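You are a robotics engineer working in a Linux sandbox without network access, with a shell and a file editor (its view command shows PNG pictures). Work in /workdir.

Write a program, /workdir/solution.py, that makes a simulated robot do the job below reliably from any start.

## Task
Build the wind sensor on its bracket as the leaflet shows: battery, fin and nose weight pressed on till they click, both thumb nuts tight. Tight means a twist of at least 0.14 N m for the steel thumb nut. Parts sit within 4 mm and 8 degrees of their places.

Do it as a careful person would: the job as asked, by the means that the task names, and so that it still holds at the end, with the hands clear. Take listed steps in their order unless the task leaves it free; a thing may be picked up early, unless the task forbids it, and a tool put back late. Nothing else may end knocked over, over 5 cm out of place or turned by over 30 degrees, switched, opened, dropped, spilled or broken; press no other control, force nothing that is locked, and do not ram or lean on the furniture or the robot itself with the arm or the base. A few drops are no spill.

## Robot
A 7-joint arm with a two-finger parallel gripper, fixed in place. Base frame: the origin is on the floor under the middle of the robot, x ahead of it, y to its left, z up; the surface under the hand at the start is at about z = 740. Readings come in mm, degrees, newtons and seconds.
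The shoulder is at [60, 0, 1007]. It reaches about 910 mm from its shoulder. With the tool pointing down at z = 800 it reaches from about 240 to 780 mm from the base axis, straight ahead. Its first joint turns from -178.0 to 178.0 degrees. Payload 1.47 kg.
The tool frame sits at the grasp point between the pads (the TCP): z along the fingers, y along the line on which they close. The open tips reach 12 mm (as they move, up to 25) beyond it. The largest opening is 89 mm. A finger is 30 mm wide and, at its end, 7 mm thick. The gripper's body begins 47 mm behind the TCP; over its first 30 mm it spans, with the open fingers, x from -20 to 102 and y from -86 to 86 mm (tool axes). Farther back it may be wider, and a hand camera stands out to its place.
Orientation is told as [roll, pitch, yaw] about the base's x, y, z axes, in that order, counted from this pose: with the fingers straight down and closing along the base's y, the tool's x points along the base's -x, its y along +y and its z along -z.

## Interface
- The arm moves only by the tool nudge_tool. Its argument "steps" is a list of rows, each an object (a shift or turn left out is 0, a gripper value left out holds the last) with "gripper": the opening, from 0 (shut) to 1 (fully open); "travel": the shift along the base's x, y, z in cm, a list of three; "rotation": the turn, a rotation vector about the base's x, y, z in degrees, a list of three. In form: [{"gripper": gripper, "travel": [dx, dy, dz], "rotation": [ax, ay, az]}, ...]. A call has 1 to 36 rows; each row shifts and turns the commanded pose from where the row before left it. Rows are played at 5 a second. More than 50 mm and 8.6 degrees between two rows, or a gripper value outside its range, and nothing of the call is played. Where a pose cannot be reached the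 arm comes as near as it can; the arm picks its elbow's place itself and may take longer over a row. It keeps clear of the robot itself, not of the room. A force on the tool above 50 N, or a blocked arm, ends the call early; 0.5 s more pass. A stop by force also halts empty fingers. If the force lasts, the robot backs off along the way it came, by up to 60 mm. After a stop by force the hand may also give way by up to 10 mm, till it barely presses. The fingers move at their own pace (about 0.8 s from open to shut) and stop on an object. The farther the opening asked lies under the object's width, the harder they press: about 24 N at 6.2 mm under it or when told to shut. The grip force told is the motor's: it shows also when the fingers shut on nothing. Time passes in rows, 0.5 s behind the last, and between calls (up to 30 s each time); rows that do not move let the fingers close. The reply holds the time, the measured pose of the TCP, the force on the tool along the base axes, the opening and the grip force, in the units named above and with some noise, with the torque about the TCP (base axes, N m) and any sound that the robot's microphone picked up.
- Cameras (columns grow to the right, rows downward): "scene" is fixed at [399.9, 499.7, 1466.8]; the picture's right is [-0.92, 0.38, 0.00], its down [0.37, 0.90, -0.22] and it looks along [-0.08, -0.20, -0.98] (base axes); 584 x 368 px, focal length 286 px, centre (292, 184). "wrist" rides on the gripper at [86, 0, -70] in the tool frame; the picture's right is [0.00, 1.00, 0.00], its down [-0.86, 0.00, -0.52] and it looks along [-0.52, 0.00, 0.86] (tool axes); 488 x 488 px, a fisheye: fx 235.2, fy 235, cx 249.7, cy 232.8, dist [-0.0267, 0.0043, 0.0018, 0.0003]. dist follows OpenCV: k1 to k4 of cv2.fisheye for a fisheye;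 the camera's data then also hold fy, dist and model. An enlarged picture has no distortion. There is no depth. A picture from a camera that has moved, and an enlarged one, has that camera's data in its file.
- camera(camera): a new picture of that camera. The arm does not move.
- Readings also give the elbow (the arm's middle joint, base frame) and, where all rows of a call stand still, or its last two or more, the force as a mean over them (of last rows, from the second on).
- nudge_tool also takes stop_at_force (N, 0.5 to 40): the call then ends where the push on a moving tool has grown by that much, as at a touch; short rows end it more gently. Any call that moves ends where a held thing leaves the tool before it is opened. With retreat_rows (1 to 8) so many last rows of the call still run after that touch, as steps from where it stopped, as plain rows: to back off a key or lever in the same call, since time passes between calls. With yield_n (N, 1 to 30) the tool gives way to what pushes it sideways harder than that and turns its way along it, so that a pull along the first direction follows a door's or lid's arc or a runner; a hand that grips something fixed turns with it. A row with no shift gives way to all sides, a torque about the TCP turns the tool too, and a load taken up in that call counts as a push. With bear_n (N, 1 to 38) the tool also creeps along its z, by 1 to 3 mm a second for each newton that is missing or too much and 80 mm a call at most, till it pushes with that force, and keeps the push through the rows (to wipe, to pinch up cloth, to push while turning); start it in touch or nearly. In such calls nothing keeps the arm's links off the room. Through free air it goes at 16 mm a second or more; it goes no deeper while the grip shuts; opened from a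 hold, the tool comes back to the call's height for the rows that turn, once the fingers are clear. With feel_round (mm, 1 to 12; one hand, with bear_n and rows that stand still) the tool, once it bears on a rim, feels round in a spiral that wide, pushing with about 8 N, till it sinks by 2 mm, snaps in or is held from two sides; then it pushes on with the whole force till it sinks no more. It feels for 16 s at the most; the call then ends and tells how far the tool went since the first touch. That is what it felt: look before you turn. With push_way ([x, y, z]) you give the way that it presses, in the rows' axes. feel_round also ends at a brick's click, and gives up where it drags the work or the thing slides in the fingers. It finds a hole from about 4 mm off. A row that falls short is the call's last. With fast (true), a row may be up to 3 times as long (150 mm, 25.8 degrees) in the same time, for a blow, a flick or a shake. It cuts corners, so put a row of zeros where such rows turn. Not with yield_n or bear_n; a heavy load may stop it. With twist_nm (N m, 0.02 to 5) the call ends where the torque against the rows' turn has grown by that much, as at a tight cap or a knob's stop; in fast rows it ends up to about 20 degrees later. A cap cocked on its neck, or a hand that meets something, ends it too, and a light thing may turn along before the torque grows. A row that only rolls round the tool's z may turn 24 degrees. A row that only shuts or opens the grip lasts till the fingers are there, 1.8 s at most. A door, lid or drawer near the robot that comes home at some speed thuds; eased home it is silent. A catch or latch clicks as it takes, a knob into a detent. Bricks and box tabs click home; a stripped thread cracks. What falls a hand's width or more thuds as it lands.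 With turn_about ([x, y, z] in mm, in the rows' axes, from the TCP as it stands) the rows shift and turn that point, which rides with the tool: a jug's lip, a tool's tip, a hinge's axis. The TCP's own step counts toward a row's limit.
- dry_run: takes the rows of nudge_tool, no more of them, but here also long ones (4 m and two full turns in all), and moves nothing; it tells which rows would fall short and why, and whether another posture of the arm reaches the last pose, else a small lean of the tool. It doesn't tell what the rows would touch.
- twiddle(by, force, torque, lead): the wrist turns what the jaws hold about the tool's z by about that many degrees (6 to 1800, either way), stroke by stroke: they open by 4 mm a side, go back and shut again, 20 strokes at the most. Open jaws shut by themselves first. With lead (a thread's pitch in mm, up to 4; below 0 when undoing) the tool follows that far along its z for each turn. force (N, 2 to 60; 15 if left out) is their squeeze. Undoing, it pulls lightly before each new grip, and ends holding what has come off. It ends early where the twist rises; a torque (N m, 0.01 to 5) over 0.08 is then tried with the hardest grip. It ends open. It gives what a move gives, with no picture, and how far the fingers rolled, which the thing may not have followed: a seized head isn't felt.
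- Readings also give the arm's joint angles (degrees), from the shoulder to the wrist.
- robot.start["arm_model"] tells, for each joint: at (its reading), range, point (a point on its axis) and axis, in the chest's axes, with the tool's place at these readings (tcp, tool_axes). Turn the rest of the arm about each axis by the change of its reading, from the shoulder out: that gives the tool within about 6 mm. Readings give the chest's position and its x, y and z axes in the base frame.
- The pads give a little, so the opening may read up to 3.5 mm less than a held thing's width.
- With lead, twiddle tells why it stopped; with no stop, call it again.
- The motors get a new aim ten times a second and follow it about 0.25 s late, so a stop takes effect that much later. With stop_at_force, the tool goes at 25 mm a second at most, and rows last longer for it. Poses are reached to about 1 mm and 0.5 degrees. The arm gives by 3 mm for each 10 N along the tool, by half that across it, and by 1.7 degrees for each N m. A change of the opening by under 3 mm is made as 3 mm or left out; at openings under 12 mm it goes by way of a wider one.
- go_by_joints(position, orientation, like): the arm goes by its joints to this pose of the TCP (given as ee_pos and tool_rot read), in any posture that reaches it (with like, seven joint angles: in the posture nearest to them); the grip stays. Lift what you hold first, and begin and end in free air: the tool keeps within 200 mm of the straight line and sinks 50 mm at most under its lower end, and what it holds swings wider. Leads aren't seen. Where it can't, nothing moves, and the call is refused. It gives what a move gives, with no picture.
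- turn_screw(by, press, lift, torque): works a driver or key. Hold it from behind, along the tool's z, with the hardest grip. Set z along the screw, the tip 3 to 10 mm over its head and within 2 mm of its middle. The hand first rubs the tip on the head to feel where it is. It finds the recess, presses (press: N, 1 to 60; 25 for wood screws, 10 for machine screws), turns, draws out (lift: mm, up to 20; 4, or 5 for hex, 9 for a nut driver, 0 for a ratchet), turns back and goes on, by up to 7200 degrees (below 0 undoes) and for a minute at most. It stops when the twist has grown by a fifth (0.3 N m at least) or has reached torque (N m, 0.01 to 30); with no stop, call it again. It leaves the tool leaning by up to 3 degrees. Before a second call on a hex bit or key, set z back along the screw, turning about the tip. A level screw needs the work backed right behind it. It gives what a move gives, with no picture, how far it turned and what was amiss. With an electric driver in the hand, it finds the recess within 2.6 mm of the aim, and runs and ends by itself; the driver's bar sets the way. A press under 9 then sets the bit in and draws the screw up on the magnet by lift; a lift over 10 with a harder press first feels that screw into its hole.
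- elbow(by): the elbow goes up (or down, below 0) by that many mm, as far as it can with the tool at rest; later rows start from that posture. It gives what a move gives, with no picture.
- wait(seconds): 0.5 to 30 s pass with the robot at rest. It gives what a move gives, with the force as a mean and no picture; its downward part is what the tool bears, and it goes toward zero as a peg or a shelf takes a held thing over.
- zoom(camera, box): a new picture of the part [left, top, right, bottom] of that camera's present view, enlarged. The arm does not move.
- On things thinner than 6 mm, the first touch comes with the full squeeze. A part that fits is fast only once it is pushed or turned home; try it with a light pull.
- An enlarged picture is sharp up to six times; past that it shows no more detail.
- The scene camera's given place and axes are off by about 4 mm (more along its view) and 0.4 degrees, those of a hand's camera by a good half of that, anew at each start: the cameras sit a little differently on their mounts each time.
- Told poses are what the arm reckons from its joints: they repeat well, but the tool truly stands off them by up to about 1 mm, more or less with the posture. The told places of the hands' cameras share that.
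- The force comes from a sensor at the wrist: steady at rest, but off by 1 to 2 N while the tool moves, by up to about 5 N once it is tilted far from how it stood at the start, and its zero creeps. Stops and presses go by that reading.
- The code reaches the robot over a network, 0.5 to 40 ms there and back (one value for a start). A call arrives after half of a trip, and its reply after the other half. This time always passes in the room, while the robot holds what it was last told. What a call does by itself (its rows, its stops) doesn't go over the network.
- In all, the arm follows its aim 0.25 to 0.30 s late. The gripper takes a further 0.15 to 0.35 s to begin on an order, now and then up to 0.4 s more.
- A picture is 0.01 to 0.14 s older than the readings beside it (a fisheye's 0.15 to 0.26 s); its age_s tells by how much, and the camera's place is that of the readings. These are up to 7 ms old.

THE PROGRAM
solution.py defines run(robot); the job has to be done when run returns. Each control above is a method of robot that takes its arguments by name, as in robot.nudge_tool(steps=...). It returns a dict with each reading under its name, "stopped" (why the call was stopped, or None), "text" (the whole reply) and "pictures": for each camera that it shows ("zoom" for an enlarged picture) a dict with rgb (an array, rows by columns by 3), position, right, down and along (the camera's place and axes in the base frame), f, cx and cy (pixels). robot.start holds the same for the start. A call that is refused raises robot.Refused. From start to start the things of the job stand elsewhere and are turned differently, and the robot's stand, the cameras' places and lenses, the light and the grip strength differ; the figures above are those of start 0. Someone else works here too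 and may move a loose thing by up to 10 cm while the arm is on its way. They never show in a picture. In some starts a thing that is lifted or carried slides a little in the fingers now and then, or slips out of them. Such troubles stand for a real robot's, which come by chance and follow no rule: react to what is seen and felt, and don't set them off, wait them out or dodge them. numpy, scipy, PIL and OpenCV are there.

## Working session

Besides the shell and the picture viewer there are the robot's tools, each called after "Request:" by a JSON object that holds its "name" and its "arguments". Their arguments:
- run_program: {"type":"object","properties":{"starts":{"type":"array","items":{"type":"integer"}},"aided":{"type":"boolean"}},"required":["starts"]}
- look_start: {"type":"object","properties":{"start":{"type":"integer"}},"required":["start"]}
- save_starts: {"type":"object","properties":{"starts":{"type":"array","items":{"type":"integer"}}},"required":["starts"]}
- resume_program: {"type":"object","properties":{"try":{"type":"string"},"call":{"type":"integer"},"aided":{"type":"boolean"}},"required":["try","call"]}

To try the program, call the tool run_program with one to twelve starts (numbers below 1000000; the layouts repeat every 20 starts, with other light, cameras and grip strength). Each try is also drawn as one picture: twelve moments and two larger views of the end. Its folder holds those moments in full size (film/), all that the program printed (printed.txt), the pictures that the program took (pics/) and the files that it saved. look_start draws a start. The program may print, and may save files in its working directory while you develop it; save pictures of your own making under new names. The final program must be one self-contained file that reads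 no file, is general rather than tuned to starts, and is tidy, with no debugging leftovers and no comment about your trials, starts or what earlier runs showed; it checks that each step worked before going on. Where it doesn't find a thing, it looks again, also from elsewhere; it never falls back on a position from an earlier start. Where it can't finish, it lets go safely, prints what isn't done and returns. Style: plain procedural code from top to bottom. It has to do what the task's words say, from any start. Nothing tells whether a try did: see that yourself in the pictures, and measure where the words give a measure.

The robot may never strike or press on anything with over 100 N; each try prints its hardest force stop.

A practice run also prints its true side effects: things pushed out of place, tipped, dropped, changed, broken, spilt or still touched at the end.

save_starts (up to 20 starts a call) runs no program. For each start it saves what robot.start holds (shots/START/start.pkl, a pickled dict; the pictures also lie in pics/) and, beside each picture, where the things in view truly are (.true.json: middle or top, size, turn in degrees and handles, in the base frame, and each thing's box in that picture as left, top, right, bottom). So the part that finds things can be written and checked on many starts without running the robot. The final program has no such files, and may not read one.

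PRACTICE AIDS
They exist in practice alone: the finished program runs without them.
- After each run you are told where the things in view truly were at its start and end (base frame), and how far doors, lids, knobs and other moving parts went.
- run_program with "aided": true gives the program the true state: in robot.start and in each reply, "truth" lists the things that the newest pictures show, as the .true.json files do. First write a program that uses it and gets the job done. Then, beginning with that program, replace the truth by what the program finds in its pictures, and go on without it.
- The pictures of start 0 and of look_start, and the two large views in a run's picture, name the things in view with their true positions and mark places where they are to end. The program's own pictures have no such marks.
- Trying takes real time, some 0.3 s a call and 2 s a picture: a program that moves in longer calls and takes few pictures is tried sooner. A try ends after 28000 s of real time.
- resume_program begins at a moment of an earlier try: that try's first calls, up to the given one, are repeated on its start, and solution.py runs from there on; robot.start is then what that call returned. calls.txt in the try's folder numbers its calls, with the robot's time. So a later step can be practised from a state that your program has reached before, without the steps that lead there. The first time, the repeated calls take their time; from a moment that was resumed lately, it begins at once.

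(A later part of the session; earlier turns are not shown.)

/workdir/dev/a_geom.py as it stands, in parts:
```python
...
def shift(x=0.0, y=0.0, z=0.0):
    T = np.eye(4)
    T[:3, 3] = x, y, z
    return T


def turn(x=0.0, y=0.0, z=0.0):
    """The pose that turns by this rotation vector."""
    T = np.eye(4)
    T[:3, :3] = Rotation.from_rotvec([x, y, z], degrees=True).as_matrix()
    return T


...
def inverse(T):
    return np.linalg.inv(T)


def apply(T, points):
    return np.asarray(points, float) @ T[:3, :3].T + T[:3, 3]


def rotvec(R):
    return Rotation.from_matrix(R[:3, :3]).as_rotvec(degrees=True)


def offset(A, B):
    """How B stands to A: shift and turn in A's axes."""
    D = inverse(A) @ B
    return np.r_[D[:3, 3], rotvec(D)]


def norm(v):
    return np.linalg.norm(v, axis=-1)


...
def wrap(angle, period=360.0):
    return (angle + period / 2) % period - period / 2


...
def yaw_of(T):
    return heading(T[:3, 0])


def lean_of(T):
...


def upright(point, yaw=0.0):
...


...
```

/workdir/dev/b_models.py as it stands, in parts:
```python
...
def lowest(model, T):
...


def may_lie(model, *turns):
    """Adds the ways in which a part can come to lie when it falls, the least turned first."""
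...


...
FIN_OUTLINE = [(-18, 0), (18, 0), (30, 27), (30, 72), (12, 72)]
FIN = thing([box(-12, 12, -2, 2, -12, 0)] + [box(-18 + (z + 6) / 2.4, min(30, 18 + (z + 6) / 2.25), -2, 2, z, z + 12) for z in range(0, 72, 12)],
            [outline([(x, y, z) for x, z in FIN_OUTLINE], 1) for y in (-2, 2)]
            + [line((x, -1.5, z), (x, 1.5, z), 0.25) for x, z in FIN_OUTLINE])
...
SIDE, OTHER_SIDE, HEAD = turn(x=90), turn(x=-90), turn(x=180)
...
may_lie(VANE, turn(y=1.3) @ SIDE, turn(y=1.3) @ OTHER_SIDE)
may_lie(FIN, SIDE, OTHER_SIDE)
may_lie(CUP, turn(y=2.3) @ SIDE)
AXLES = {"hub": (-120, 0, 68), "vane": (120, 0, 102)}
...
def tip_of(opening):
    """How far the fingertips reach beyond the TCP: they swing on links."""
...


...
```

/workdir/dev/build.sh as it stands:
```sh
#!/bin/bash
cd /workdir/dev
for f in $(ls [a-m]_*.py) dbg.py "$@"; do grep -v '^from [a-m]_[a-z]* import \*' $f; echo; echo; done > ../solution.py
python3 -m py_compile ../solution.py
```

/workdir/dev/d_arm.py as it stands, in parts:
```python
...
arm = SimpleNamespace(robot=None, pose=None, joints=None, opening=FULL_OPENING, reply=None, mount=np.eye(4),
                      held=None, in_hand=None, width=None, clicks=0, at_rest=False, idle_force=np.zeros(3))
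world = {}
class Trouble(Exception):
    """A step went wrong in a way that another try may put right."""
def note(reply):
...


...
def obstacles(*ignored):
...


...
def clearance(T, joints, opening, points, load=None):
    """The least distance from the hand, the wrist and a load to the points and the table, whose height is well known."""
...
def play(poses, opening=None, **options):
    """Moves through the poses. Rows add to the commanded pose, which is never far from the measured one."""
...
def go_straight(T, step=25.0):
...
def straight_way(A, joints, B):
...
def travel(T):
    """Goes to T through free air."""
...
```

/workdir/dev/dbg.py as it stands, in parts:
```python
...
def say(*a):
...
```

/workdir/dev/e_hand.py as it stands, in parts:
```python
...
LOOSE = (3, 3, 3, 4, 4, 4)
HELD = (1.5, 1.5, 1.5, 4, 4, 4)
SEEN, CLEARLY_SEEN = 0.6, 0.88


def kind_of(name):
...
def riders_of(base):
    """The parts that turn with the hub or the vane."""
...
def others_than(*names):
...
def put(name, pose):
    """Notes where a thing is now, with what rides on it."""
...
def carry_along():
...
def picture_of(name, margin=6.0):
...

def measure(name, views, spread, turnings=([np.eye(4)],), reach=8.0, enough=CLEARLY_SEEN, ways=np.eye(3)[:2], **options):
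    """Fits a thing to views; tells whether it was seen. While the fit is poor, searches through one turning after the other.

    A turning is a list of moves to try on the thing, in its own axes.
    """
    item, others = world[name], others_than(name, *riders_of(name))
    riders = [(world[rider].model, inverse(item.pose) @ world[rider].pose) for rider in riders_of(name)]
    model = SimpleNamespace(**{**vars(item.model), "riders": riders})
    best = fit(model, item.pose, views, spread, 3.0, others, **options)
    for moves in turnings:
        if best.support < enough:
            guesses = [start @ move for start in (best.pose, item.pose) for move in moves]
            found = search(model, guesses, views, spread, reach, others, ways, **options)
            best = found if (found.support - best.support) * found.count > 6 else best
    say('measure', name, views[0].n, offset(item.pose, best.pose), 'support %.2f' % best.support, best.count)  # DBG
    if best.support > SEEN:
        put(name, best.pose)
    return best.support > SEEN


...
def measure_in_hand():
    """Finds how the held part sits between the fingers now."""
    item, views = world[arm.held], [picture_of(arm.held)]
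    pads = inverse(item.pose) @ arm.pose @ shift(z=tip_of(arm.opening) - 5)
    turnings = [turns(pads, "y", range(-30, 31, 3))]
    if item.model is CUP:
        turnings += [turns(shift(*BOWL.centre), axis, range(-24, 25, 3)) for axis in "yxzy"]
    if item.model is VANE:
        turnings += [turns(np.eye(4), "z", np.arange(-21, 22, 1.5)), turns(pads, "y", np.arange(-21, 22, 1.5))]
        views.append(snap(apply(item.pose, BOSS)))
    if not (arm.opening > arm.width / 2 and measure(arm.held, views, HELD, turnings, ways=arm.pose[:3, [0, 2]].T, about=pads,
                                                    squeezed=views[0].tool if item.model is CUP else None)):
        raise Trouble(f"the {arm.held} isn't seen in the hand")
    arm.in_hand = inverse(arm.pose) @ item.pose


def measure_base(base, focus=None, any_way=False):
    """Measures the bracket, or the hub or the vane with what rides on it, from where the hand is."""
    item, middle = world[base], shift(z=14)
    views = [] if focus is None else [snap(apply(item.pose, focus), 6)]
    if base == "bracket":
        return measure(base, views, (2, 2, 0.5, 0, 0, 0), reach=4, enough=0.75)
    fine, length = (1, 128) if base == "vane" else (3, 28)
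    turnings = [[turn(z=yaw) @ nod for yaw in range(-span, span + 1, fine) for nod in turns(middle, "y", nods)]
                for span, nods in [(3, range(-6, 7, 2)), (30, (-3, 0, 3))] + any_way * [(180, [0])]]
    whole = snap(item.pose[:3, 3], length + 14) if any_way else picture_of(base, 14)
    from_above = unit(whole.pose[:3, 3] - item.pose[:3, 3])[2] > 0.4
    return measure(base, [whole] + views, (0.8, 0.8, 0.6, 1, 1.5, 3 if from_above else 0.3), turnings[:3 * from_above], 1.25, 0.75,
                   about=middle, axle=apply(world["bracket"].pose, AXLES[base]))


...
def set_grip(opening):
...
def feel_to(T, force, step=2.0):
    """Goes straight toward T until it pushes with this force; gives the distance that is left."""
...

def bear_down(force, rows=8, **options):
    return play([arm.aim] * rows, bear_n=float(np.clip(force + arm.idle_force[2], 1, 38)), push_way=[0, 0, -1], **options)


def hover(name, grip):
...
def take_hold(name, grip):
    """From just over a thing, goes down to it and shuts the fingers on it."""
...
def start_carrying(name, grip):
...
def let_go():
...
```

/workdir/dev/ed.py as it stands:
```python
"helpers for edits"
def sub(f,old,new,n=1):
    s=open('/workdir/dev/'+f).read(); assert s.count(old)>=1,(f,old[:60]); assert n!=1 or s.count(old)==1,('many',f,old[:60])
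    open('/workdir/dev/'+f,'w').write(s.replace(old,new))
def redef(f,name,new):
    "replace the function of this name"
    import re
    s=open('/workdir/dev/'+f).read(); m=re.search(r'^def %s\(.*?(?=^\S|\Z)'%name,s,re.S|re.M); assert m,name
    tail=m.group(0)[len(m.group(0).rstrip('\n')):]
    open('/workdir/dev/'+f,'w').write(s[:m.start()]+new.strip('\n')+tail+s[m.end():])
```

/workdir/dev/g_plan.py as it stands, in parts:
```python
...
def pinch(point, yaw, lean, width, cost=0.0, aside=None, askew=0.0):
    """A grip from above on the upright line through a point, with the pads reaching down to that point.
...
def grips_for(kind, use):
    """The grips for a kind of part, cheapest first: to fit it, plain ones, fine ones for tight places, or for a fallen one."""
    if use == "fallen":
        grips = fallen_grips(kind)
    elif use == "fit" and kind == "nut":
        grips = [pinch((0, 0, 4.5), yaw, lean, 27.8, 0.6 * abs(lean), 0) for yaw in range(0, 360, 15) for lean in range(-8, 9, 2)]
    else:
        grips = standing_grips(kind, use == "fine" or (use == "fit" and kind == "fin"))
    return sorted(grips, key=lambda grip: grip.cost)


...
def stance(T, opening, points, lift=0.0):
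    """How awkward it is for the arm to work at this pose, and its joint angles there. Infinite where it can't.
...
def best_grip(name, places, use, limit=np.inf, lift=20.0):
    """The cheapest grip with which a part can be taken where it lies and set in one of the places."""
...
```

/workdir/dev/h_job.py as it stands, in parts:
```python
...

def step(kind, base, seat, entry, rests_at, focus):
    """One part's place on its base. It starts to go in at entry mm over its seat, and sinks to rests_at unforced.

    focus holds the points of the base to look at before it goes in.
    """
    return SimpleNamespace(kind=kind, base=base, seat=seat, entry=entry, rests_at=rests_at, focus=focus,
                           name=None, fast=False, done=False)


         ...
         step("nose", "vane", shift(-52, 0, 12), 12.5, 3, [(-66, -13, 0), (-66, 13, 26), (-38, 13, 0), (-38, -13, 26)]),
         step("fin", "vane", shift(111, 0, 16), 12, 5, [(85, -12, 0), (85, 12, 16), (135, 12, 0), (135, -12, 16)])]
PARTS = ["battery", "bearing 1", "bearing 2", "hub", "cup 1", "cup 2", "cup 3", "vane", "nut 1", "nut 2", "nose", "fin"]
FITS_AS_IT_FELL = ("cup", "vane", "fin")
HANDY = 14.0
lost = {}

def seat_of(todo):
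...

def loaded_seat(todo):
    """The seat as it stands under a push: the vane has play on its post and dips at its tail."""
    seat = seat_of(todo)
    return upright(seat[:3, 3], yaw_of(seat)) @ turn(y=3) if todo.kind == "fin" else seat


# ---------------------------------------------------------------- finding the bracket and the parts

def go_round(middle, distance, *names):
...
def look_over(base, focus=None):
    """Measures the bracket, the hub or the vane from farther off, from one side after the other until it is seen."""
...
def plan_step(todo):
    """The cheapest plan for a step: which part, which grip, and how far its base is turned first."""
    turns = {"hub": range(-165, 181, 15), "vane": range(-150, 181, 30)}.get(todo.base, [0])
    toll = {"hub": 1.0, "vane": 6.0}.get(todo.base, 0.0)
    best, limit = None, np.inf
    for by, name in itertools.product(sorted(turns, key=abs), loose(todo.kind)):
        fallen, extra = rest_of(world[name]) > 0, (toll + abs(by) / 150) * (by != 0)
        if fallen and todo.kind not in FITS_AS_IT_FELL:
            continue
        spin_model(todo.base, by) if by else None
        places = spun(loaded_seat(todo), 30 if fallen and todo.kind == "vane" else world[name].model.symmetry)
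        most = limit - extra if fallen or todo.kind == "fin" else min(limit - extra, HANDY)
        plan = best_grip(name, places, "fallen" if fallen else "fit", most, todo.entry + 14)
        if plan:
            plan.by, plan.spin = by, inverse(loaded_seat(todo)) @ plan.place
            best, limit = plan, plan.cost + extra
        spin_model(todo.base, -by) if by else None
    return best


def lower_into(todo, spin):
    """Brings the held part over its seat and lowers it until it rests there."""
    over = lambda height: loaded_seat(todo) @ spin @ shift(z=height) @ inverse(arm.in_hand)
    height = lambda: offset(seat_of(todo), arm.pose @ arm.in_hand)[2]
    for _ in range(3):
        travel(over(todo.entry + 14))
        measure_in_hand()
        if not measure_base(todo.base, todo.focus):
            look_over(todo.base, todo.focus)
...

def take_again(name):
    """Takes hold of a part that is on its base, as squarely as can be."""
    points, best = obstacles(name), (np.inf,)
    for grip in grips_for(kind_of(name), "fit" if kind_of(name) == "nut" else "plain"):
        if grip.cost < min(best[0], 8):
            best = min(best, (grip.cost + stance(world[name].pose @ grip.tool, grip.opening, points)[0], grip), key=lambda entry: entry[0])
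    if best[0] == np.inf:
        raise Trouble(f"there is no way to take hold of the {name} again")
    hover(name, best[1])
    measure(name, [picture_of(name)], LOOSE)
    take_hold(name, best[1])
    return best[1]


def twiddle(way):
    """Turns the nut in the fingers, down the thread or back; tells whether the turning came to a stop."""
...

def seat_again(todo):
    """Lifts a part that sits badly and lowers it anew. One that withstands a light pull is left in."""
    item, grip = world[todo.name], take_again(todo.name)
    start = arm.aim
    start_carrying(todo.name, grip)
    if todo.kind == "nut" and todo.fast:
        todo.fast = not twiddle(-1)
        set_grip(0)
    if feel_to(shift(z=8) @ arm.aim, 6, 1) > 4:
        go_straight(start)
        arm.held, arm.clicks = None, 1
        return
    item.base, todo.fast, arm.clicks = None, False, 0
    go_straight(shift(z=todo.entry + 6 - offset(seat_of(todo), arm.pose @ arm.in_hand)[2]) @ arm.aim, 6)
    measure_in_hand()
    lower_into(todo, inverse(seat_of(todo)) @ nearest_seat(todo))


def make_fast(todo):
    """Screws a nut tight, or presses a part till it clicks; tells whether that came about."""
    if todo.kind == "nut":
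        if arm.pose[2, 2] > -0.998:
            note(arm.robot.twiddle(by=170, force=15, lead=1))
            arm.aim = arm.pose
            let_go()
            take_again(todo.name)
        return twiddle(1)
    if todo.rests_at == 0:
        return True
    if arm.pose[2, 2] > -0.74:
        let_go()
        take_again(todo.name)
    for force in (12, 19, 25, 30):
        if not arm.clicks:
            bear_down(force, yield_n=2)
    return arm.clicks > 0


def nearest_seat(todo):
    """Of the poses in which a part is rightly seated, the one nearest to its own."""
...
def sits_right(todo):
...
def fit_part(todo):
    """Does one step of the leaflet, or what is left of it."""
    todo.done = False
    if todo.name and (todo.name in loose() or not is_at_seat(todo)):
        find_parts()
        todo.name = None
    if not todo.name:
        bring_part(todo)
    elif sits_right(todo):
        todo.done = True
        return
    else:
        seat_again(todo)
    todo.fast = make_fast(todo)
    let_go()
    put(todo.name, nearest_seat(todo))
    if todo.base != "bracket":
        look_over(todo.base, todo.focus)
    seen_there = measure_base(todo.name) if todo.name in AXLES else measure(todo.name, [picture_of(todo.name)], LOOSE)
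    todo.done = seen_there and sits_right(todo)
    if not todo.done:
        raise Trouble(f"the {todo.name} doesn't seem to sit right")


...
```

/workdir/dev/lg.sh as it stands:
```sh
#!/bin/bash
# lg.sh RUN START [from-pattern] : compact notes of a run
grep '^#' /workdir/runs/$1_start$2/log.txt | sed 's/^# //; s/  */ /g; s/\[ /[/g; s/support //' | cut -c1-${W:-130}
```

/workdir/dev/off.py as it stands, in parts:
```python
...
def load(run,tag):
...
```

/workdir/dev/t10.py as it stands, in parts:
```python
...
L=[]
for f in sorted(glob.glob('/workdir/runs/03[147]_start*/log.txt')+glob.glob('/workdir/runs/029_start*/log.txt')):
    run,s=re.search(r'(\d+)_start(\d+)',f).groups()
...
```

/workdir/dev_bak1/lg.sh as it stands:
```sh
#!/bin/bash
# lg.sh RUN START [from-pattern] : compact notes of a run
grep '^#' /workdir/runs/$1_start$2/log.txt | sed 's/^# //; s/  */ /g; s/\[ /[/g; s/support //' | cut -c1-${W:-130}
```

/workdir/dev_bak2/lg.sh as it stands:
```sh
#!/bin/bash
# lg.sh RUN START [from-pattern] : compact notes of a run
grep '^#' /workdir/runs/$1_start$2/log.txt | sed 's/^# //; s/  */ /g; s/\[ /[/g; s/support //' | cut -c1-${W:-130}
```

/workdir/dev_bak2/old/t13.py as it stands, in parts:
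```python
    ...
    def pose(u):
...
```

```bash
cd /workdir/dev; cat > t11.py <<'E'
from t5 import *
import re
for rs in sys.argv[1:]:
    run,s=rs.split('_'); L=open(f'/workdir/runs/{run}_start{s}/log.txt').read(); L=L[L.index('checkpoint 11'):]
    print('==',rs)
    for m in list(re.finditer(r'# measure (fin|vane) (\d+) .* support (\S+) (\d+)',L))[:9]:
        k,n=m.group(1),int(m.group(2))
        try: me,w=[pickle.load(open(f'/workdir/runs/{run}_start{s}/view{i:03d}.pkl','rb')) for i in (n,n+1)]
        except: continue
        T=me['tool']@w['in_hand'] if k==w['held']==me['held'] else w['world'].get(k)
        t=[t for t in me['truth'] or [] if k in t['name'] and 'stand' not in t['name']]
        if T is None or not t: print(k,n,'no truth'); continue
        t=t[0]; c=(6,0,30) if k=='fin' else (33,0,14)
        print(k,n,m.group(3),m.group(4),'true centre in est',apply(inverse(T),t['centre'])-c,'tilt true %.1f est %.1f'%(t['tilt'],lean_of(T)),'dyaw %.1f'%wrap(t['yaw']-yaw_of(T)),'held' if me['held']==k else '')
E
python3 t11.py 038_16 038_19 038_15 038_9 038_17 038_6 038_7
```

```text
== 038_16
vane 122 0.82 296 true centre in est [-15.5   27.6    0.08] tilt true 2.0 est 2.6 dyaw 60.3 
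vane 123 0.88 298 true centre in est [ 0.05  0.12 -0.67] tilt true 2.0 est 2.1 dyaw 0.3 
fin 124 1.00 196 true centre in est [  0.39  -0.31 -20.35] tilt true 0.0 est 0.0 dyaw 0.3 
fin 125 0.97 104 true centre in est [ 2.3  -0.89  0.43] tilt true 0.0 est 26.1 dyaw 1.0 held
fin 126 1.00 70 true centre in est [-5.76 -0.34  0.67] tilt true 23.0 est 1.1 dyaw 0.1 held
vane 128 0.97 371 true centre in est [-0.17  0.27 -0.26] tilt true 2.0 est 1.9 dyaw 0.4 
fin 129 1.00 73 true centre in est [-1.71 -1.38 18.35] tilt true 19.0 est 1.9 dyaw 0.4 held
vane 131 0.57 774 true centre in est [-0.5   1.24 -1.23] tilt true 0.0 est 1.9 dyaw 2.4 
vane 133 0.53 166 true centre in est [-0.5   1.24 -1.23] tilt true 0.0 est 1.9 dyaw 2.4 
== 038_19
fin 146 0.99 143 true centre in est [  0.4   -0.05 -19.86] tilt true 0.0 est 0.0 dyaw 1.0 
fin 147 1.00 122 true centre in est [-1.68  0.59 -0.14] tilt true 0.0 est 1.3 dyaw 0.2 held
fin 148 0.99 124 true centre in est [-2.18 -0.71 -0.19] tilt true 4.0 est 2.9 dyaw 0.2 held
vane 150 0.91 164 true centre in est [1.   0.25 0.93] tilt true 2.0 est 2.5 dyaw 0.1 
fin 151 1.00 124 true centre in est [ 1.55  1.21 16.29] tilt true 4.0 est 2.5 dyaw 0.1 held
vane 153 0.47 694 true centre in est [-0.04 -0.83 -1.01] tilt true 0.0 est 2.5 dyaw 0.1 
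vane 155 0.51 698 true centre in est [-0.04 -0.83 -1.01] tilt true 0.0 est 2.5 dyaw 0.1 
vane 157 0.54 736 true centre in est [-0.04 -0.83 -1.01] tilt true 0.0 est 2.5 dyaw 0.1 
vane 159 0.44 558 true centre in est [-0.04 -0.83 -1.01] tilt true 0.0 est 2.5 dyaw 0.1 
== 038_15
fin 139 1.00 183 true centre in est [ -2.01   0.68 -20.21] tilt true 0.0 est 0.0 dyaw -0.5 
fin 140 0.99 77 true centre in est [-2.72  0.16 -0.83] tilt true 0.0 est 0.6 dyaw 1.3 held
fin 141 1.00 78 true centre in est [-2.5   0.39 -0.99] tilt true 3.0 est 3.2 dyaw 1.2 held
vane 143 0.91 22 true centre in est [-1.04 -0.88  1.9 ] tilt true 2.0 est 0.1 dyaw -2.4 
fin 144 1.00 78 true centre in est [-2.36 -0.18 -0.77] tilt true 3.0 est 3.2 dyaw 1.5 held
fin 145 1.00 78 true centre in est [-2.79  0.39 -1.31] tilt true 3.0 est 2.7 dyaw 0.9 held
vane 147 1.00 25 true centre in est [-1.82 -2.74 -0.1 ] tilt true 0.0 est 0.0 dyaw -4.1 
fin 148 1.00 78 true centre in est [ 0.65  1.13 15.9 ] tilt true 3.0 est 0.0 dyaw 0.9 held
vane 150 0.52 646 true centre in est [-1.87 -4.15 -0.1 ] tilt true 1.0 est 0.0 dyaw -7.1 
== 038_9
fin 141 0.98 193 true centre in est [ -0.03  -1.15 -20.63] tilt true 0.0 est 0.0 dyaw 5.4 
fin 142 0.98 90 true centre in est [-0.31  0.29  0.36] tilt true 0.0 est 0.7 dyaw 1.0 held
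fin 143 1.00 99 true centre in est [ 0.44  0.59 -0.15] tilt true 3.0 est 3.0 dyaw 0.4 held
vane 145 0.00 0 true centre in est [-0.08  0.26  0.49] tilt true 2.0 est 2.2 dyaw 0.2 
vane 147 0.94 475 true centre in est [0.04 0.66 0.45] tilt true 2.0 est 2.1 dyaw 0.2 
fin 148 0.99 162 true centre in est [ 1.36  0.1  -2.67] tilt true 2.0 est 2.8 dyaw -0.2 held
fin 149 1.00 163 true centre in est [-0.42  1.32 10.38] tilt true 2.0 est 2.6 dyaw -0.7 held
fin 150 0.57 98 true centre in est [ 200.9    -0.65 -136.69] tilt true 113.0 est 2.6 dyaw 176.3 
vane 152 0.84 394 true centre in est [ 0.02  0.64 -0.3 ] tilt true 1.0 est 0.1 dyaw 0.2 
== 038_17
vane 132 0.88 302 true centre in est [-4.19 15.93  1.29] tilt true 2.0 est 2.0 dyaw 30.5 
vane 133 0.85 304 true centre in est [0.3  0.62 0.61] tilt true 2.0 est 2.7 dyaw 0.1 
fin 134 0.99 191 true centre in est [  0.79  -2.28 -20.17] tilt true 0.0 est 0.0 dyaw -15.5 
fin 135 1.00 127 true centre in est [ 1.13 -0.84  0.03] tilt true 0.0 est 0.3 dyaw -0.7 held
fin 136 1.00 125 true centre in est [ 1.34 -0.84 -0.06] tilt true 3.0 est 3.1 dyaw 0.2 held
vane 138 1.00 12 true centre in est [ 0.64 -1.33  2.13] tilt true 2.0 est 0.0 dyaw -3.0 
fin 139 1.00 136 true centre in est [ 0.39 -0.98 11.3 ] tilt true 3.0 est 3.1 dyaw 0.1 held
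fin 140 0.66 187 true centre in est [ 227.23   46.91 -148.39] tilt true 90.0 est 3.3 dyaw 77.5 
vane 142 0.79 346 true centre in est [1.07 0.36 0.88] tilt true 1.0 est 0.5 dyaw -0.1 
== 038_6
fin 114 0.97 142 true centre in est [  0.49   0.75 -20.15] tilt true 0.0 est 0.0 dyaw -0.3 
fin 115 0.99 144 true centre in est [-0.57  1.15 -0.52] tilt true 0.0 est 0.4 dyaw -1.2 held
fin 116 0.89 144 true centre in est [-0.35  0.15 -0.58] tilt true 3.0 est 3.4 dyaw -1.1 held
vane 118 0.94 198 true centre in est [0.97 0.36 0.38] tilt true 2.0 est 2.3 dyaw -0.3 
fin 119 0.93 142 true centre in est [ 3.74  0.45 15.35] tilt true 3.0 est 2.3 dyaw -1.3 held
vane 121 0.76 701 true centre in est [0.77 0.11 0.28] tilt true 0.0 est 0.3 dyaw -0.3 
fin 122 1.00 183 true centre in est [0.46 0.63 0.06] tilt true 0.0 est 0.6 dyaw 0.7 
== 038_7
fin 126 0.99 124 true centre in est [  1.06   0.36 -20.29] tilt true 0.0 est 0.0 dyaw -1.6 
fin 127 0.96 157 true centre in est [ 0.94 -0.2   0.97] tilt true 0.0 est 0.3 dyaw -1.7 held
fin 128 0.98 154 true centre in est [ 1.74 -0.19  2.35] tilt true 3.0 est 3.0 dyaw -1.3 held
vane 130 0.88 340 true centre in est [ 0.51 -0.76  0.89] tilt true 2.0 est 2.2 dyaw 0.1 
fin 131 0.98 154 true centre in est [ 6.85  0.63 18.51] tilt true 3.0 est 2.2 dyaw -0.9 held
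vane 133 0.73 675 true centre in est [ 1.27 -0.51  0.75] tilt true 0.0 est 1.2 dyaw 0.2 
fin 134 0.82 209 true centre in est [ 1.62 -2.2   1.25] tilt true 8.0 est 4.2 dyaw -0.5 
vane 136 0.89 318 true centre in est [ 1.05 -0.69 -0.18] tilt true 0.0 est 0.7 dyaw 0.0 
vane 139 0.98 404 true centre in est [ 0.36 -0.86  0.52] tilt true 0.0 est 0.7 dyaw 0.1 
```

```bash
cd /workdir/dev; S=420 C=4 python3 vw.py 038 15 '[139,140,143,144]' 'fin,vane' && cp ../pics/vw.png /tmp/a.png; S=420 C=4 python3 vw.py 038 19 '[146,147,150,151]' 'fin,vane' && cp ../pics/vw.png /tmp/b.png;  S=420 C=4 python3 vw.py 038 16 '[124,125,126,128]' 'fin,vane' && cp ../pics/vw.png /tmp/c.png; python3 -c "
import cv2,numpy as np
I=[cv2.imread('/tmp/%s.png'%k) for k in 'abc']; w=max(i.shape[1] for i in I)
cv2.imwrite('/workdir/pics/vw.png',np.vstack([np.pad(i,((0,0),(0,w-i.shape[1]),(0,0))) for i in I]))"
```

```text
(no output)
```

View /workdir/pics/vw.png

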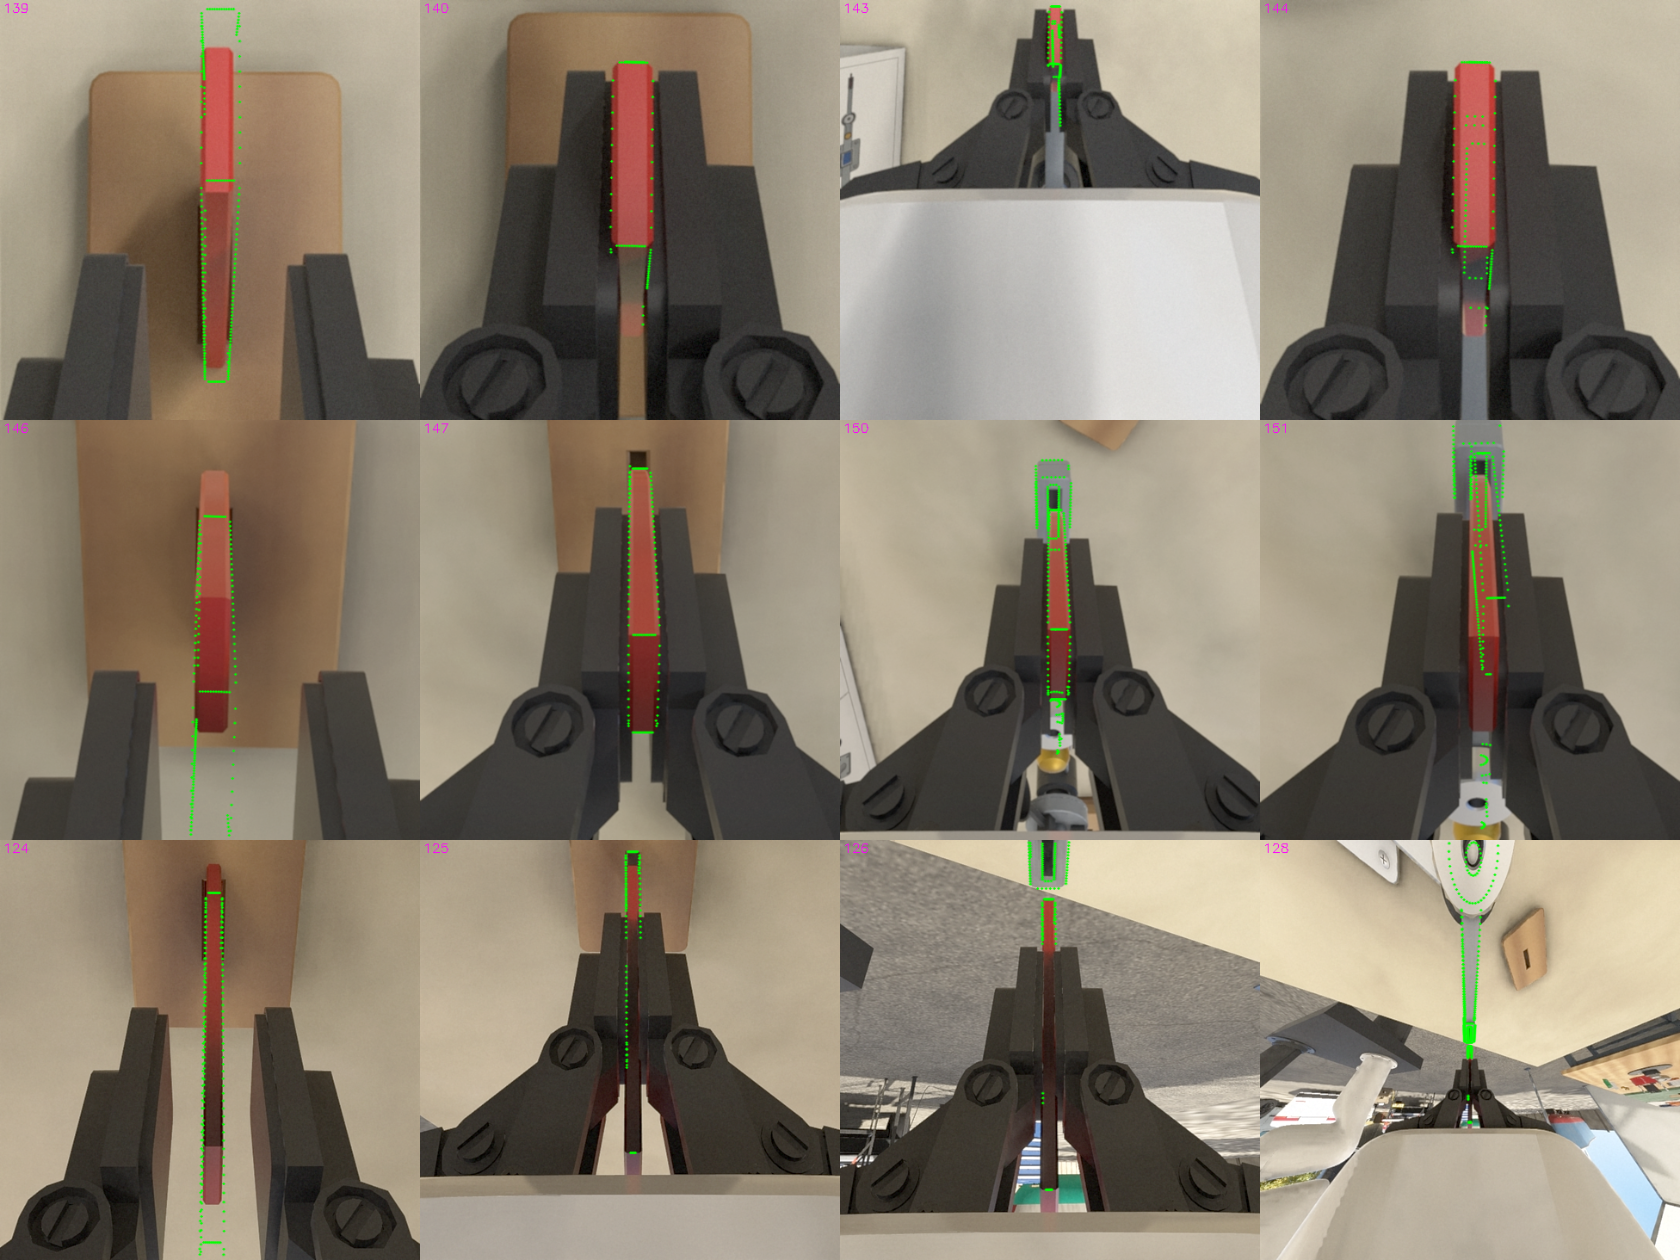

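```bash
cd /workdir/dev; cat > t12.py <<'E'
from off import *
import re,os
for d in sorted(glob.glob('/workdir/runs/03[1478]_start*')+glob.glob('/workdir/runs/029_start*')):
    prev=None; out=[]; carries=0
    for f in sorted(glob.glob(d+'/view*.pkl')):
        r=pickle.load(open(f,'rb'))
        if r['held'] and prev and prev['held']==r['held']:
            pad=shift(z=tip_of(prev['opening'])-5)
            D=inverse(pad)@r['in_hand']@inverse(prev['in_hand'])@pad; v=np.r_[D[:3,3],rotvec(D)]
            if (norm(v[:3])>2.2 or norm(v[3:])>4.5) and r['held']!='fin':
                k=r['held'].rstrip(' 123')
                if k in('bearing','nut','nose','hub') and norm(v[:3])<2.2 and norm(v[3:5])<4.5: pass
                else: out.append('%s %s %s'%(f[-7:-4],r['held'],np.round(v).astype(int)))
        prev=r
    L=open(d+'/log.txt').read()
    print(d[14:],'out:',len(re.findall('TROUBLE.*left the tool',L)),'|',' | '.join(out).replace('  ',' ').replace('  ',' '))
E
python3 t12.py
```

```text
029_start0 out: 0 | 083 cup 1 [-2 -1 1 -1 0 0]
029_start1 out: 0 | 116 vane [-2 1 2 -1 1 0]
029_start2 out: 0 | 
029_start4 out: 1 | 082 cup 3 [ 1 0 -2 11 0 0]
031_start10 out: 0 | 
031_start3 out: 0 | 044 nose [ -4 -1 6 0 -10 0] | 048 nose [ 8 1 -9 -1 14 -1]
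031_start4 out: 0 | 045 battery [ 1 0 3 0 0 -1]
031_start5 out: 0 | 
034_start10 out: 0 | 
034_start13 out: 0 | 
034_start3 out: 0 | 
034_start5 out: 2 | 
037_start10 out: 0 | 
037_start11 out: 0 | 
037_start12 out: 0 | 
037_start14 out: 0 | 095 vane [-3 0 2 1 -1 0] | 097 vane [ 3 0 -3 -1 0 0]
037_start6 out: 1 | 065 cup 2 [ 0 0 -2 -10 -1 -2]
037_start7 out: 0 | 089 cup 3 [ 0 0 -2 -8 2 0]
037_start8 out: 0 | 
037_start9 out: 0 | 071 cup 2 [ 0 0 -2 7 -3 1]
038_start12 out: 0 | 
038_start13 out: 0 | 
038_start15 out: 0 | 104 vane [-3 0 3 2 2 1]
038_start16 out: 0 | 
038_start17 out: 0 | 077 cup 1 [ 0 0 -2 -8 2 1]
038_start18 out: 0 | 
038_start19 out: 0 | 
038_start5 out: 1 | 066 cup 3 [ 0 0 -2 6 -2 -1] | 092 cup 1 [ 0 0 -2 -7 2 0] | 102 cup 1 [ 0 0 -1 5 1 2]
038_start6 out: 0 | 
038_start7 out: 0 | 046 battery [0 0 2 0 0 0]
038_start9 out: 1 | 110 vane [-3 0 2 1 0 0]
```

```bash
cd /workdir/runs; cat 037_*/log.txt 038_*/log.txt | grep '^# measure' | awk '{k=$3; c=$NF; s=$(NF-1); if (c<70) print k,c,s}' | sort | awk '{a[$1]=a[$1]" "$2"("$3")"} END{for(k in a) print k":"a[k]}' | cut -c1-900; cd ../dev; W=150 ./lg.sh 038 19 | grep -v pick_out | head -60
```

```text
vane: 0(0.00) 12(1.00) 22(0.91) 25(1.00) 27(0.41) 52(0.90) 68(0.80)
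nose: 48(1.00) 48(1.00) 48(1.00) 51(1.00) 51(1.00) 52(0.99) 53(0.98) 53(0.98) 53(1.00) 53(1.00) 56(0.99) 56(0.99) 56(0.99) 56(0.99) 56(1.00) 57(0.97) 57(0.98) 57(0.99) 57(0.99) 57(1.00) 57(1.00) 57(1.00) 58(0.95) 58(0.97) 58(0.98) 58(0.98) 58(0.99) 58(1.00) 59(0.99) 59(1.00) 59(1.00) 59(1.00) 59(1.00) 59(1.00) 59(1.00) 59(1.00) 60(0.98) 60(0.98) 60(0.99) 60(1.00) 60(1.00) 60(1.00) 61(0.99) 61(0.99) 61(1.00) 61(1.00) 61(1.00) 61(1.00) 61(1.00) 62(0.96) 62(0.97) 62(0.98) 62(0.99) 62(1.00) 62(1.00) 63(0.97) 63(0.98) 63(0.99) 63(0.99) 63(0.99) 63(1.00) 63(1.00) 63(1.00) 63(1.00) 63(1.00) 64(0.93) 64(0.97) 64(0.99) 64(1.00) 66(0.96) 67(0.96) 67(0.96) 67(0.98)
hub: 10(0.98) 11(0.91) 14(0.86) 15(0.87) 15(0.92) 15(0.93) 15(1.00) 17(0.53) 23(0.87) 26(0.77) 4(1.00) 40(0.88) 43(0.84) 49(0.71) 49(0.93) 5(0.49) 7(0.71) 7(0.77) 7(1.00) 9(0.64)
fin: 69(1.00)
bracket: 15(1.00) 18(0.67) 19(1.00) 19(1.00) 22(1.00) 23(0.86) 23(0.98) 24(1.00) 25(1.00) 27(0.96) 28(0.97) 29(0.97) 29(0.98) 29(1.00) 30(0.98) 30(0.98) 32(0.93) 35(1.00) 37(1.00)
leaflet 0.5247606297732393
mount [-1.53 2.35 -0.46 -0.22 -0.06 0.07] [519.53 -279.1 740. ] -90.09685221757331 12
checkpoint 0 55
aside bearing 2 5.143888812581932 4.0 [0. 0. 0.] [417.52 -433.84 741. ] 0.0
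measure bearing 2 35 [0.09 -0.05 0.39 0. 0. -0. ] 1.00 188
TROUBLE the fingers missed the bearing 2
aside bearing 2 6.822175345361516 4.0 [0. 0. 0.] [415.92 -431.83 741. ] 0.0
measure bearing 2 36 [8.02 2.47 -0.03 0. 0. -3. ] 0.55 111
measure bearing 2 37 [9.91 0.26 0.14 0. 0. -12. ] 0.99 167
TROUBLE the bearing 2 doesn't lie as it seemed to
aside bearing 2 11.152010941242477 7.2 [-15. 0. 0.] [495.63 245.97 741. ] 0.0
measure bearing 2 38 [-0.81 -0.11 -0.09 0. 0. 0. ] 1.00 183
measure bearing 2 39 [-0.07 -0.07 -0.11 -0.03 0.47 -0.08] 0.98 170
measure bearing 2 40 [0.07 -0. -0.06 0.07 -0.12 -0.03] 0.98 169
measure bearing 2 41 [-0.18 0.16 0.18 0. 0. -0. ] 0.99 188
aside cup 1 1.8262945732014453 1.5 [0. 0. 0.] [598.52 -19.08 748.61] 89.99999999999999
measure cup 1 42 [0.29 -1.29 -0.88 0.15 0.06 -0.23] 0.97 365
TROUBLE the fingers missed the cup 1
aside cup 1 2.2057819163133696 1.5 [0. 0. 0.] [672.32 -26.8 748.61] 89.99999999999999
measure cup 1 43 [5.61 1.68 -11.35 1.56 -12.6 -5.91] 0.22 357
TROUBLE the cup 1 is no longer where it was
tumbled cup 1 45 [509.1 -75.67 752. ] ['0.41', '0.41', '0.35', '0.32', '0.37', '0.31', '0.28', '0.31', '0.29', '0.32', '0.32', '0.31']
examine cup 1 45 ['0.90', '0.43'] 1072 [472.02 -69.31 746.37] [0.2 -0.98 0.01]
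aside cup 1 2.5429348839415122 1.0 [0. 0. 0.] [392.66 331.62 748.61] 89.99999999999999
measure cup 1 48 [0.31 -0.62 -0.17 -0.68 -0.08 0.06] 0.99 377
measure cup 1 49 [-1. 0.24 0.56 0.91 -0.01 0.31] 0.98 356
measure cup 1 50 [-0.12 0.16 -0.04 -0.04 -0.03 -0.06] 0.99 355
measure cup 1 51 [0.94 0.78 0.28 -0.1 -0.1 -0.9 ] 0.98 382
aside nose 3.7127164800052106 3.2 [0. 0. 0.] [416.8 -432.51 741. ] 0.0
measure nose 52 [2. -0.12 -0.54 0. 0. 0. ] 0.99 78
measure nose 53 [-0.71 0.2 -0.25 0.17 0.76 0.06] 0.98 60
measure nose 54 [-0.16 -0.14 -0.17 -0.26 0. -0.02] 0.99 61
measure nose 55 [0.45 0.62 -0.48 0. 0. 0. ] 0.99 78
plan battery 4.985929055713594 1.0 0 [0. 0. 0.]
measure battery 56 [-1.32 10.29 0.24 0. 0. -2.73] 0.17 125
TROUBLE the battery is no longer where it was
tumbled battery 58 [289.08 -542. 752. ] ['0.66', '0.68', '0.67', '0.67', '0.66', '0.47', '0.34', '0.67', '0.67', '0.97', '0.48', '0.39']
examine battery 58 ['0.99', '0.40', '0.69', '0.99'] 437 [290.29 -541.17 739.94] [0. 0. 1.]
plan battery 5.168678035720377 1.0 0 [0. 0. 0.]
measure battery 61 [-0.01 -0.43 0.35 0. 0. 0. ] 0.91 125
measure battery 62 [0.02 1.14 -0.47 1.3 -0.03 0.05] 1.00 102
measure battery 63 [0.07 -0.15 -0.02 -0.15 0.01 -0.04] 1.00 101
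measure bracket 64 [-0.1 0.28 0.02 0. 0. -0. ] 0.90 145
measure battery 65 [-0.04 -0.02 0.07 0.06 0.09 0.09] 1.00 101
felt [0.09 0.88 9.82 0.11 -0.12 0.16] [-0.5 -0.2 0. ]
measure battery 66 [-0.09 0.19 0.53 -0.99 0.17 -0.04] 1.00 94
sits battery [0.09 -0.19 0.53] 1.0078419491723434
checkpoint 1 209
plan bearing 1 2.479731210879769 0.0 0 [0. 0. 0.]
measure bearing 1 67 [1.06 -0.58 0.38 0. 0. -0. ] 1.00 188
measure bearing 1 68 [0.68 0.45 0.41 -0.23 -0.12 -0.03] 0.98 164
measure bearing 1 69 [0.07 0.02 -0.08 0.07 -0.07 -0. ] 0.96 164
measure bracket 70 [0.08 -0.7 0.21 0. 0. -0. ] 0.98 226
measure bearing 1 71 [0.02 0.09 -0.02 0.13 0. 0. ] 0.96 164
felt [-0.18 -0.02 0.46 0.01 -0.1 -0.04] [-0.3 0.5 2.7]
measure bearing 1 72 [-0.22 -0.07 0.27 0.09 0.34 -0. ] 1.00 127
sits bearing 1 [0.23 -0.05 0.27] 0.35303862384027945
checkpoint 2 235
plan bearing 2 2.414690616363418 0.0 0 [0. 0. 0.]
measure bearing 2 73 [0.63 0.26 0.12 0. 0. -0. ] 1.00 188
```

```bash
cd /workdir/dev; rm -rf ../dev_bak3; cp -r . ../dev_bak3; cat > p1.py <<'E'
from ed import *
sub('h_job.py','''def step(kind, base, seat, entry, rests_at, focus):
    """One part's place on its base. It starts to go in at entry mm over its seat, and sinks to rests_at unforced.

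    focus holds the points of the base to look at before it goes in.
    """
    return SimpleNamespace(kind=kind, base=base, seat=seat, entry=entry, rests_at=rests_at, focus=focus,
                           name=None, fast=False, done=False)
''','''def step(kind, base, seat, entry, rests_at, focus, dip=0.0):
    """One part's place on its base. It starts to go in at entry mm over its seat, and sinks to rests_at unforced.

    focus holds the points of the base to look at before it goes in; the base may dip by some mm at a touch.
    """
    return SimpleNamespace(kind=kind, base=base, seat=seat, entry=entry, rests_at=rests_at, focus=focus, dip=dip,
                           name=None, fast=False, done=False)
''')
sub('h_job.py','''12, 5, [(85, -12, 0), (85, 12, 16), (135, 12, 0), (135, -12, 16)])]''','''12, 3.5, [(85, -12, 0), (85, 12, 16), (135, 12, 0), (135, -12, 16)], 8)]''')
sub('h_job.py','''HANDY = 14.0
''','''PROBES = [(0, 0), (2.2, 0), (-2.2, 0), (0, 1.3), (0, -1.3), (4.4, 0), (-4.4, 0)]
HANDY = 14.0
''')
redef('h_job.py','loaded_seat','''
def loaded_seat(todo):
    """The seat as it stands under a push: the vane has play on its post and dips at its tail."""
    if not todo.dip:
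        return seat_of(todo)
    base = world[todo.base].pose
    return upright(apply(base, [0, 0, 14]), yaw_of(base)) @ turn(y=2) @ shift(z=-14) @ todo.seat @ turn(y=1)
''')
sub('h_job.py','''        plan = best_grip(name, places, "fallen" if fallen else "fit", most, todo.entry + 14)
''','''        can_press = todo.kind != "fin" or square_grip(name, loaded_seat(todo))
        plan = can_press and best_grip(name, places, "fallen" if fallen else "fit", most, todo.entry + todo.dip + 14)
''')
redef('h_job.py','lower_into','''
def height_over(todo):
    return offset(loaded_seat(todo), arm.pose @ arm.in_hand)[2]


def rise_to(todo, height):
    go_straight(shift(*loaded_seat(todo)[:3, 2] * (height - height_over(todo))) @ arm.aim, 6)


def probe(todo, over):
    """Lowers the held part gently along the poses over(height); tells whether it went in."""
    go_straight(over(todo.entry + todo.dip + 2.5))
    feel_to(over(todo.entry - 6), 3, 1)
    if height_over(todo) < todo.entry - 5:
        feel_to(over(todo.rests_at - 2), 4, 2.5)
    say('felt', offset(over(0) @ arm.in_hand, arm.pose @ arm.in_hand), np.subtract(arm.reply['wrist_force'], arm.idle_force))  # DBG
    stalls = 2 * (todo.dip > 0 and height_over(todo) > todo.entry - 3)
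    while height_over(todo) > todo.rests_at + 1.2 and stalls < 2:
        before = height_over(todo)
        bear_down(4 + 2 * stalls, 6, yield_n=1)
        stalls += height_over(todo) > before - 0.7
        say('borne', offset(over(0) @ arm.in_hand, arm.pose @ arm.in_hand), np.subtract(arm.reply['wrist_force'], arm.idle_force))  # DBG
    return height_over(todo) < todo.rests_at + 1.7


def lower_into(todo, spin):
    """Brings the held part over its seat and lowers it until it rests there."""
    def over(height, x=0.0, y=0.0):
        return loaded_seat(todo) @ shift(x, y) @ spin @ shift(z=height) @ inverse(arm.in_hand)

    top = todo.entry + todo.dip
    for _ in range(3):
        travel(over(top + 14))
        measure_in_hand()
        if not measure_base(todo.base, todo.focus):
            look_over(todo.base, todo.focus)
            travel(over(top + 14))
            measure_in_hand()
        go_straight(over(top + 5), 8)
        measure_in_hand()
        way = straight_way(arm.pose, arm.joints, over(0))
        if (not way or clearance(*way[-1], arm.opening, obstacles()) < -0.5
                or todo.kind == "nut" and norm(apply(arm.in_hand, [0, 0, 9.5])[:2]) > 1.5):
            raise Trouble(f"the {arm.held} sits too awkwardly in the hand")
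        for x, y in PROBES if todo.kind == "fin" else PROBES[:1]:
            if probe(todo, functools.partial(over, x=x, y=y)):
                carry_along()
                world[arm.held].base, arm.held = todo.base, None
                return
            rise_to(todo, top + 4)
    raise Trouble(f"the {arm.held} doesn't go in")
''')
redef('h_job.py','take_again','''
def square_grip(name, pose):
    """The best grip with which to press or turn a part at this pose; None where there is none."""
    points, best = obstacles(name), (np.inf, None)
    for grip in grips_for(kind_of(name), "square"):
        if grip.cost < min(best[0], 8.5):
            best = min(best, (grip.cost + stance(pose @ grip.tool, grip.opening, points)[0], grip), key=lambda entry: entry[0])
    return best[1]


def take_again(todo):
    """Takes hold of a part that is on its base, as squarely as can be."""
    name = todo.name
    grip = square_grip(name, world[name].pose)
    if grip is None:
        raise Trouble(f"there is no way to take hold of the {name} again")
    hover(name, grip)
    if todo.kind != "fin":
        measure(name, [picture_of(name)], LOOSE)
    take_hold(name, grip)
    return grip
''')
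redef('h_job.py','seat_again','''
def seat_again(todo):
    """Lifts a part that sits badly and lowers it anew. One that withstands a light pull is left in."""
    item, grip = world[todo.name], take_again(todo)
    start = arm.aim
    start_carrying(todo.name, grip)
    if todo.kind == "nut" and todo.fast:
        todo.fast = not twiddle(-1)
        set_grip(0)
    if feel_to(shift(z=8 + 0.07 * norm(todo.seat[:2, 3]) * (todo.base != "bracket")) @ arm.aim, 6, 1) > 4:
        go_straight(start)
        arm.held, arm.clicks = None, 1
        return
    item.base, todo.fast, arm.clicks = None, False, 0
    rise_to(todo, todo.entry + todo.dip + 6)
    measure_in_hand()
    lower_into(todo, inverse(seat_of(todo)) @ nearest_seat(todo))
''')
redef('h_job.py','make_fast','''
def is_held_squarely(todo):
    """Whether the hand can turn or press a part as it holds it: from above, and the fin low down over its tongue."""
    pads = apply(inverse(arm.in_hand), [0, 0, 10])
    if todo.kind == "fin" and not (arm.width < 10 and abs(pads[0]) < 8 and pads[2] < 42):
        return False
    return arm.pose[2, 2] < (-0.998 if todo.kind == "nut" else -0.74)


def make_fast(todo):
    """Screws a nut tight, or presses a part till it clicks; tells whether that came about."""
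    if todo.rests_at == 0:
        return True
    if not is_held_squarely(todo):
        if todo.kind == "nut":
            note(arm.robot.twiddle(by=170, force=15, lead=1))
            arm.aim = arm.pose
        else:
            bear_down(5, 5)
        let_go()
        if todo.base != "bracket":
            check_seat(todo)
        take_again(todo)
    if todo.kind == "nut":
        return twiddle(1)
    start = arm.pose
    for force in (6, 13, 20, 26, 32):
        if not arm.clicks:
            bear_down(force, at=shift(z=arm.pose[2, 3] - start[2, 3]) @ start)
    return arm.clicks > 0


def check_seat(todo):
    """Looks whether the part that was just let go of is still in its place."""
    put(todo.name, nearest_seat(todo))
    if todo.base != "bracket":
        look_over(todo.base, todo.focus)
    if not (measure_base(todo.name) if todo.name in AXLES else measure(todo.name, [picture_of(todo.name)], LOOSE)):
        raise Trouble(f"the {todo.name} isn't seen in its place")
''')
sub('h_job.py','''    put(todo.name, nearest_seat(todo))
    if todo.base != "bracket":
        look_over(todo.base, todo.focus)
    seen_there = measure_base(todo.name) if todo.name in AXLES else measure(todo.name, [picture_of(todo.name)], LOOSE)
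    todo.done = seen_there and sits_right(todo)
''','''    check_seat(todo)
    todo.done = sits_right(todo)
''')
redef('e_hand.py','bear_down','''
def bear_down(force, rows=8, at=None, **options):
    """Pushes down with a force. The arm gives sideways under it, so the tool may be brought back to a pose."""
    return play([arm.aim if at is None else at] * rows, bear_n=float(np.clip(force + arm.idle_force[2], 1, 38)),
                push_way=[0, 0, -1], **options)
''')
sub('g_plan.py','''    elif use == "fit" and kind == "nut":''','''    elif use == "square" and kind == "fin":
        grips = [pinch((2, 0, 14), yaw, lean, 4) for yaw in (0, 180) for lean in range(-40, 41, 4)]
    elif use in ("fit", "square") and kind == "nut":''')
sub('g_plan.py','''to fit it, plain ones, fine ones for tight places, or for a fallen one."""''','''to fit it, square ones to make it fast,
    plain ones, fine ones for tight places, or those for a fallen one."""''')
# measuring
sub('e_hand.py','''enough=CLEARLY_SEEN, ways=np.eye(3)[:2], **options):''','''enough=CLEARLY_SEEN, ways=np.eye(3)[:2], fewest=0, **options):''')
sub('e_hand.py','''    item, others = world[name], others_than(name, *riders_of(name))
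    riders = [(world[rider].model, inverse(item.pose) @ world[rider].pose) for rider in riders_of(name)]
''','''    item, firm = world[name], [rider for rider in riders_of(name) if rider != "fin"]
    others = others_than(name, *firm)
    riders = [(world[rider].model, inverse(item.pose) @ world[rider].pose) for rider in firm]
''')
sub('e_hand.py','''    if best.support > SEEN:
        put(name, best.pose)
    return best.support > SEEN
''','''    was_seen = best.support > SEEN and best.count >= fewest
    if was_seen:
        put(name, best.pose)
    return was_seen
''')
sub('e_hand.py','''turnings[:3 * from_above], 1.25, 0.75,
                   about=middle,''','''turnings[:3 * from_above], 1.25, 0.75,
                   fewest=100 * (base == "vane"), about=middle,''')
sub('e_hand.py','''    if not (arm.opening > arm.width / 2 and measure(arm.held, views, HELD, turnings, ways=arm.pose[:3, [0, 2]].T, about=pads,
''','''    spread, enough = (EDGE_ON, SEEN) if item.model is FIN and arm.width < 10 else (HELD, CLEARLY_SEEN)
    if not (arm.opening > arm.width / 2 and measure(arm.held, views, spread, turnings, 8, enough, arm.pose[:3, [0, 2]].T, about=pads,
''')
sub('e_hand.py','''HELD = (1.5, 1.5, 1.5, 4, 4, 4)
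''','''HELD = (1.5, 1.5, 1.5, 4, 4, 4)
EDGE_ON = (0.3, 0.5, 0.5, 0.5, 0.2, 0.5)
''')
sub('b_models.py','may_lie(FIN, SIDE, OTHER_SIDE)','may_lie(FIN, turn(y=-112.6), SIDE, OTHER_SIDE)')
E
python3 p1.py; ./build.sh; python3 - <<'E'
import sys; sys.path.insert(0,'/workdir/dev')
from b_models import *
print(np.round(apply(FIN.rests[1],[(x,0,z) for x,z in FIN_OUTLINE]),2), lowest(FIN,FIN.rests[1]))
E
```

```text
[[  6.92   0.     2.3 ]
 [ -6.92   0.    35.54]
 [-36.46   0.    36.24]
 [-78.     0.    18.95]
 [-71.08   0.     2.33]] 0.0
```

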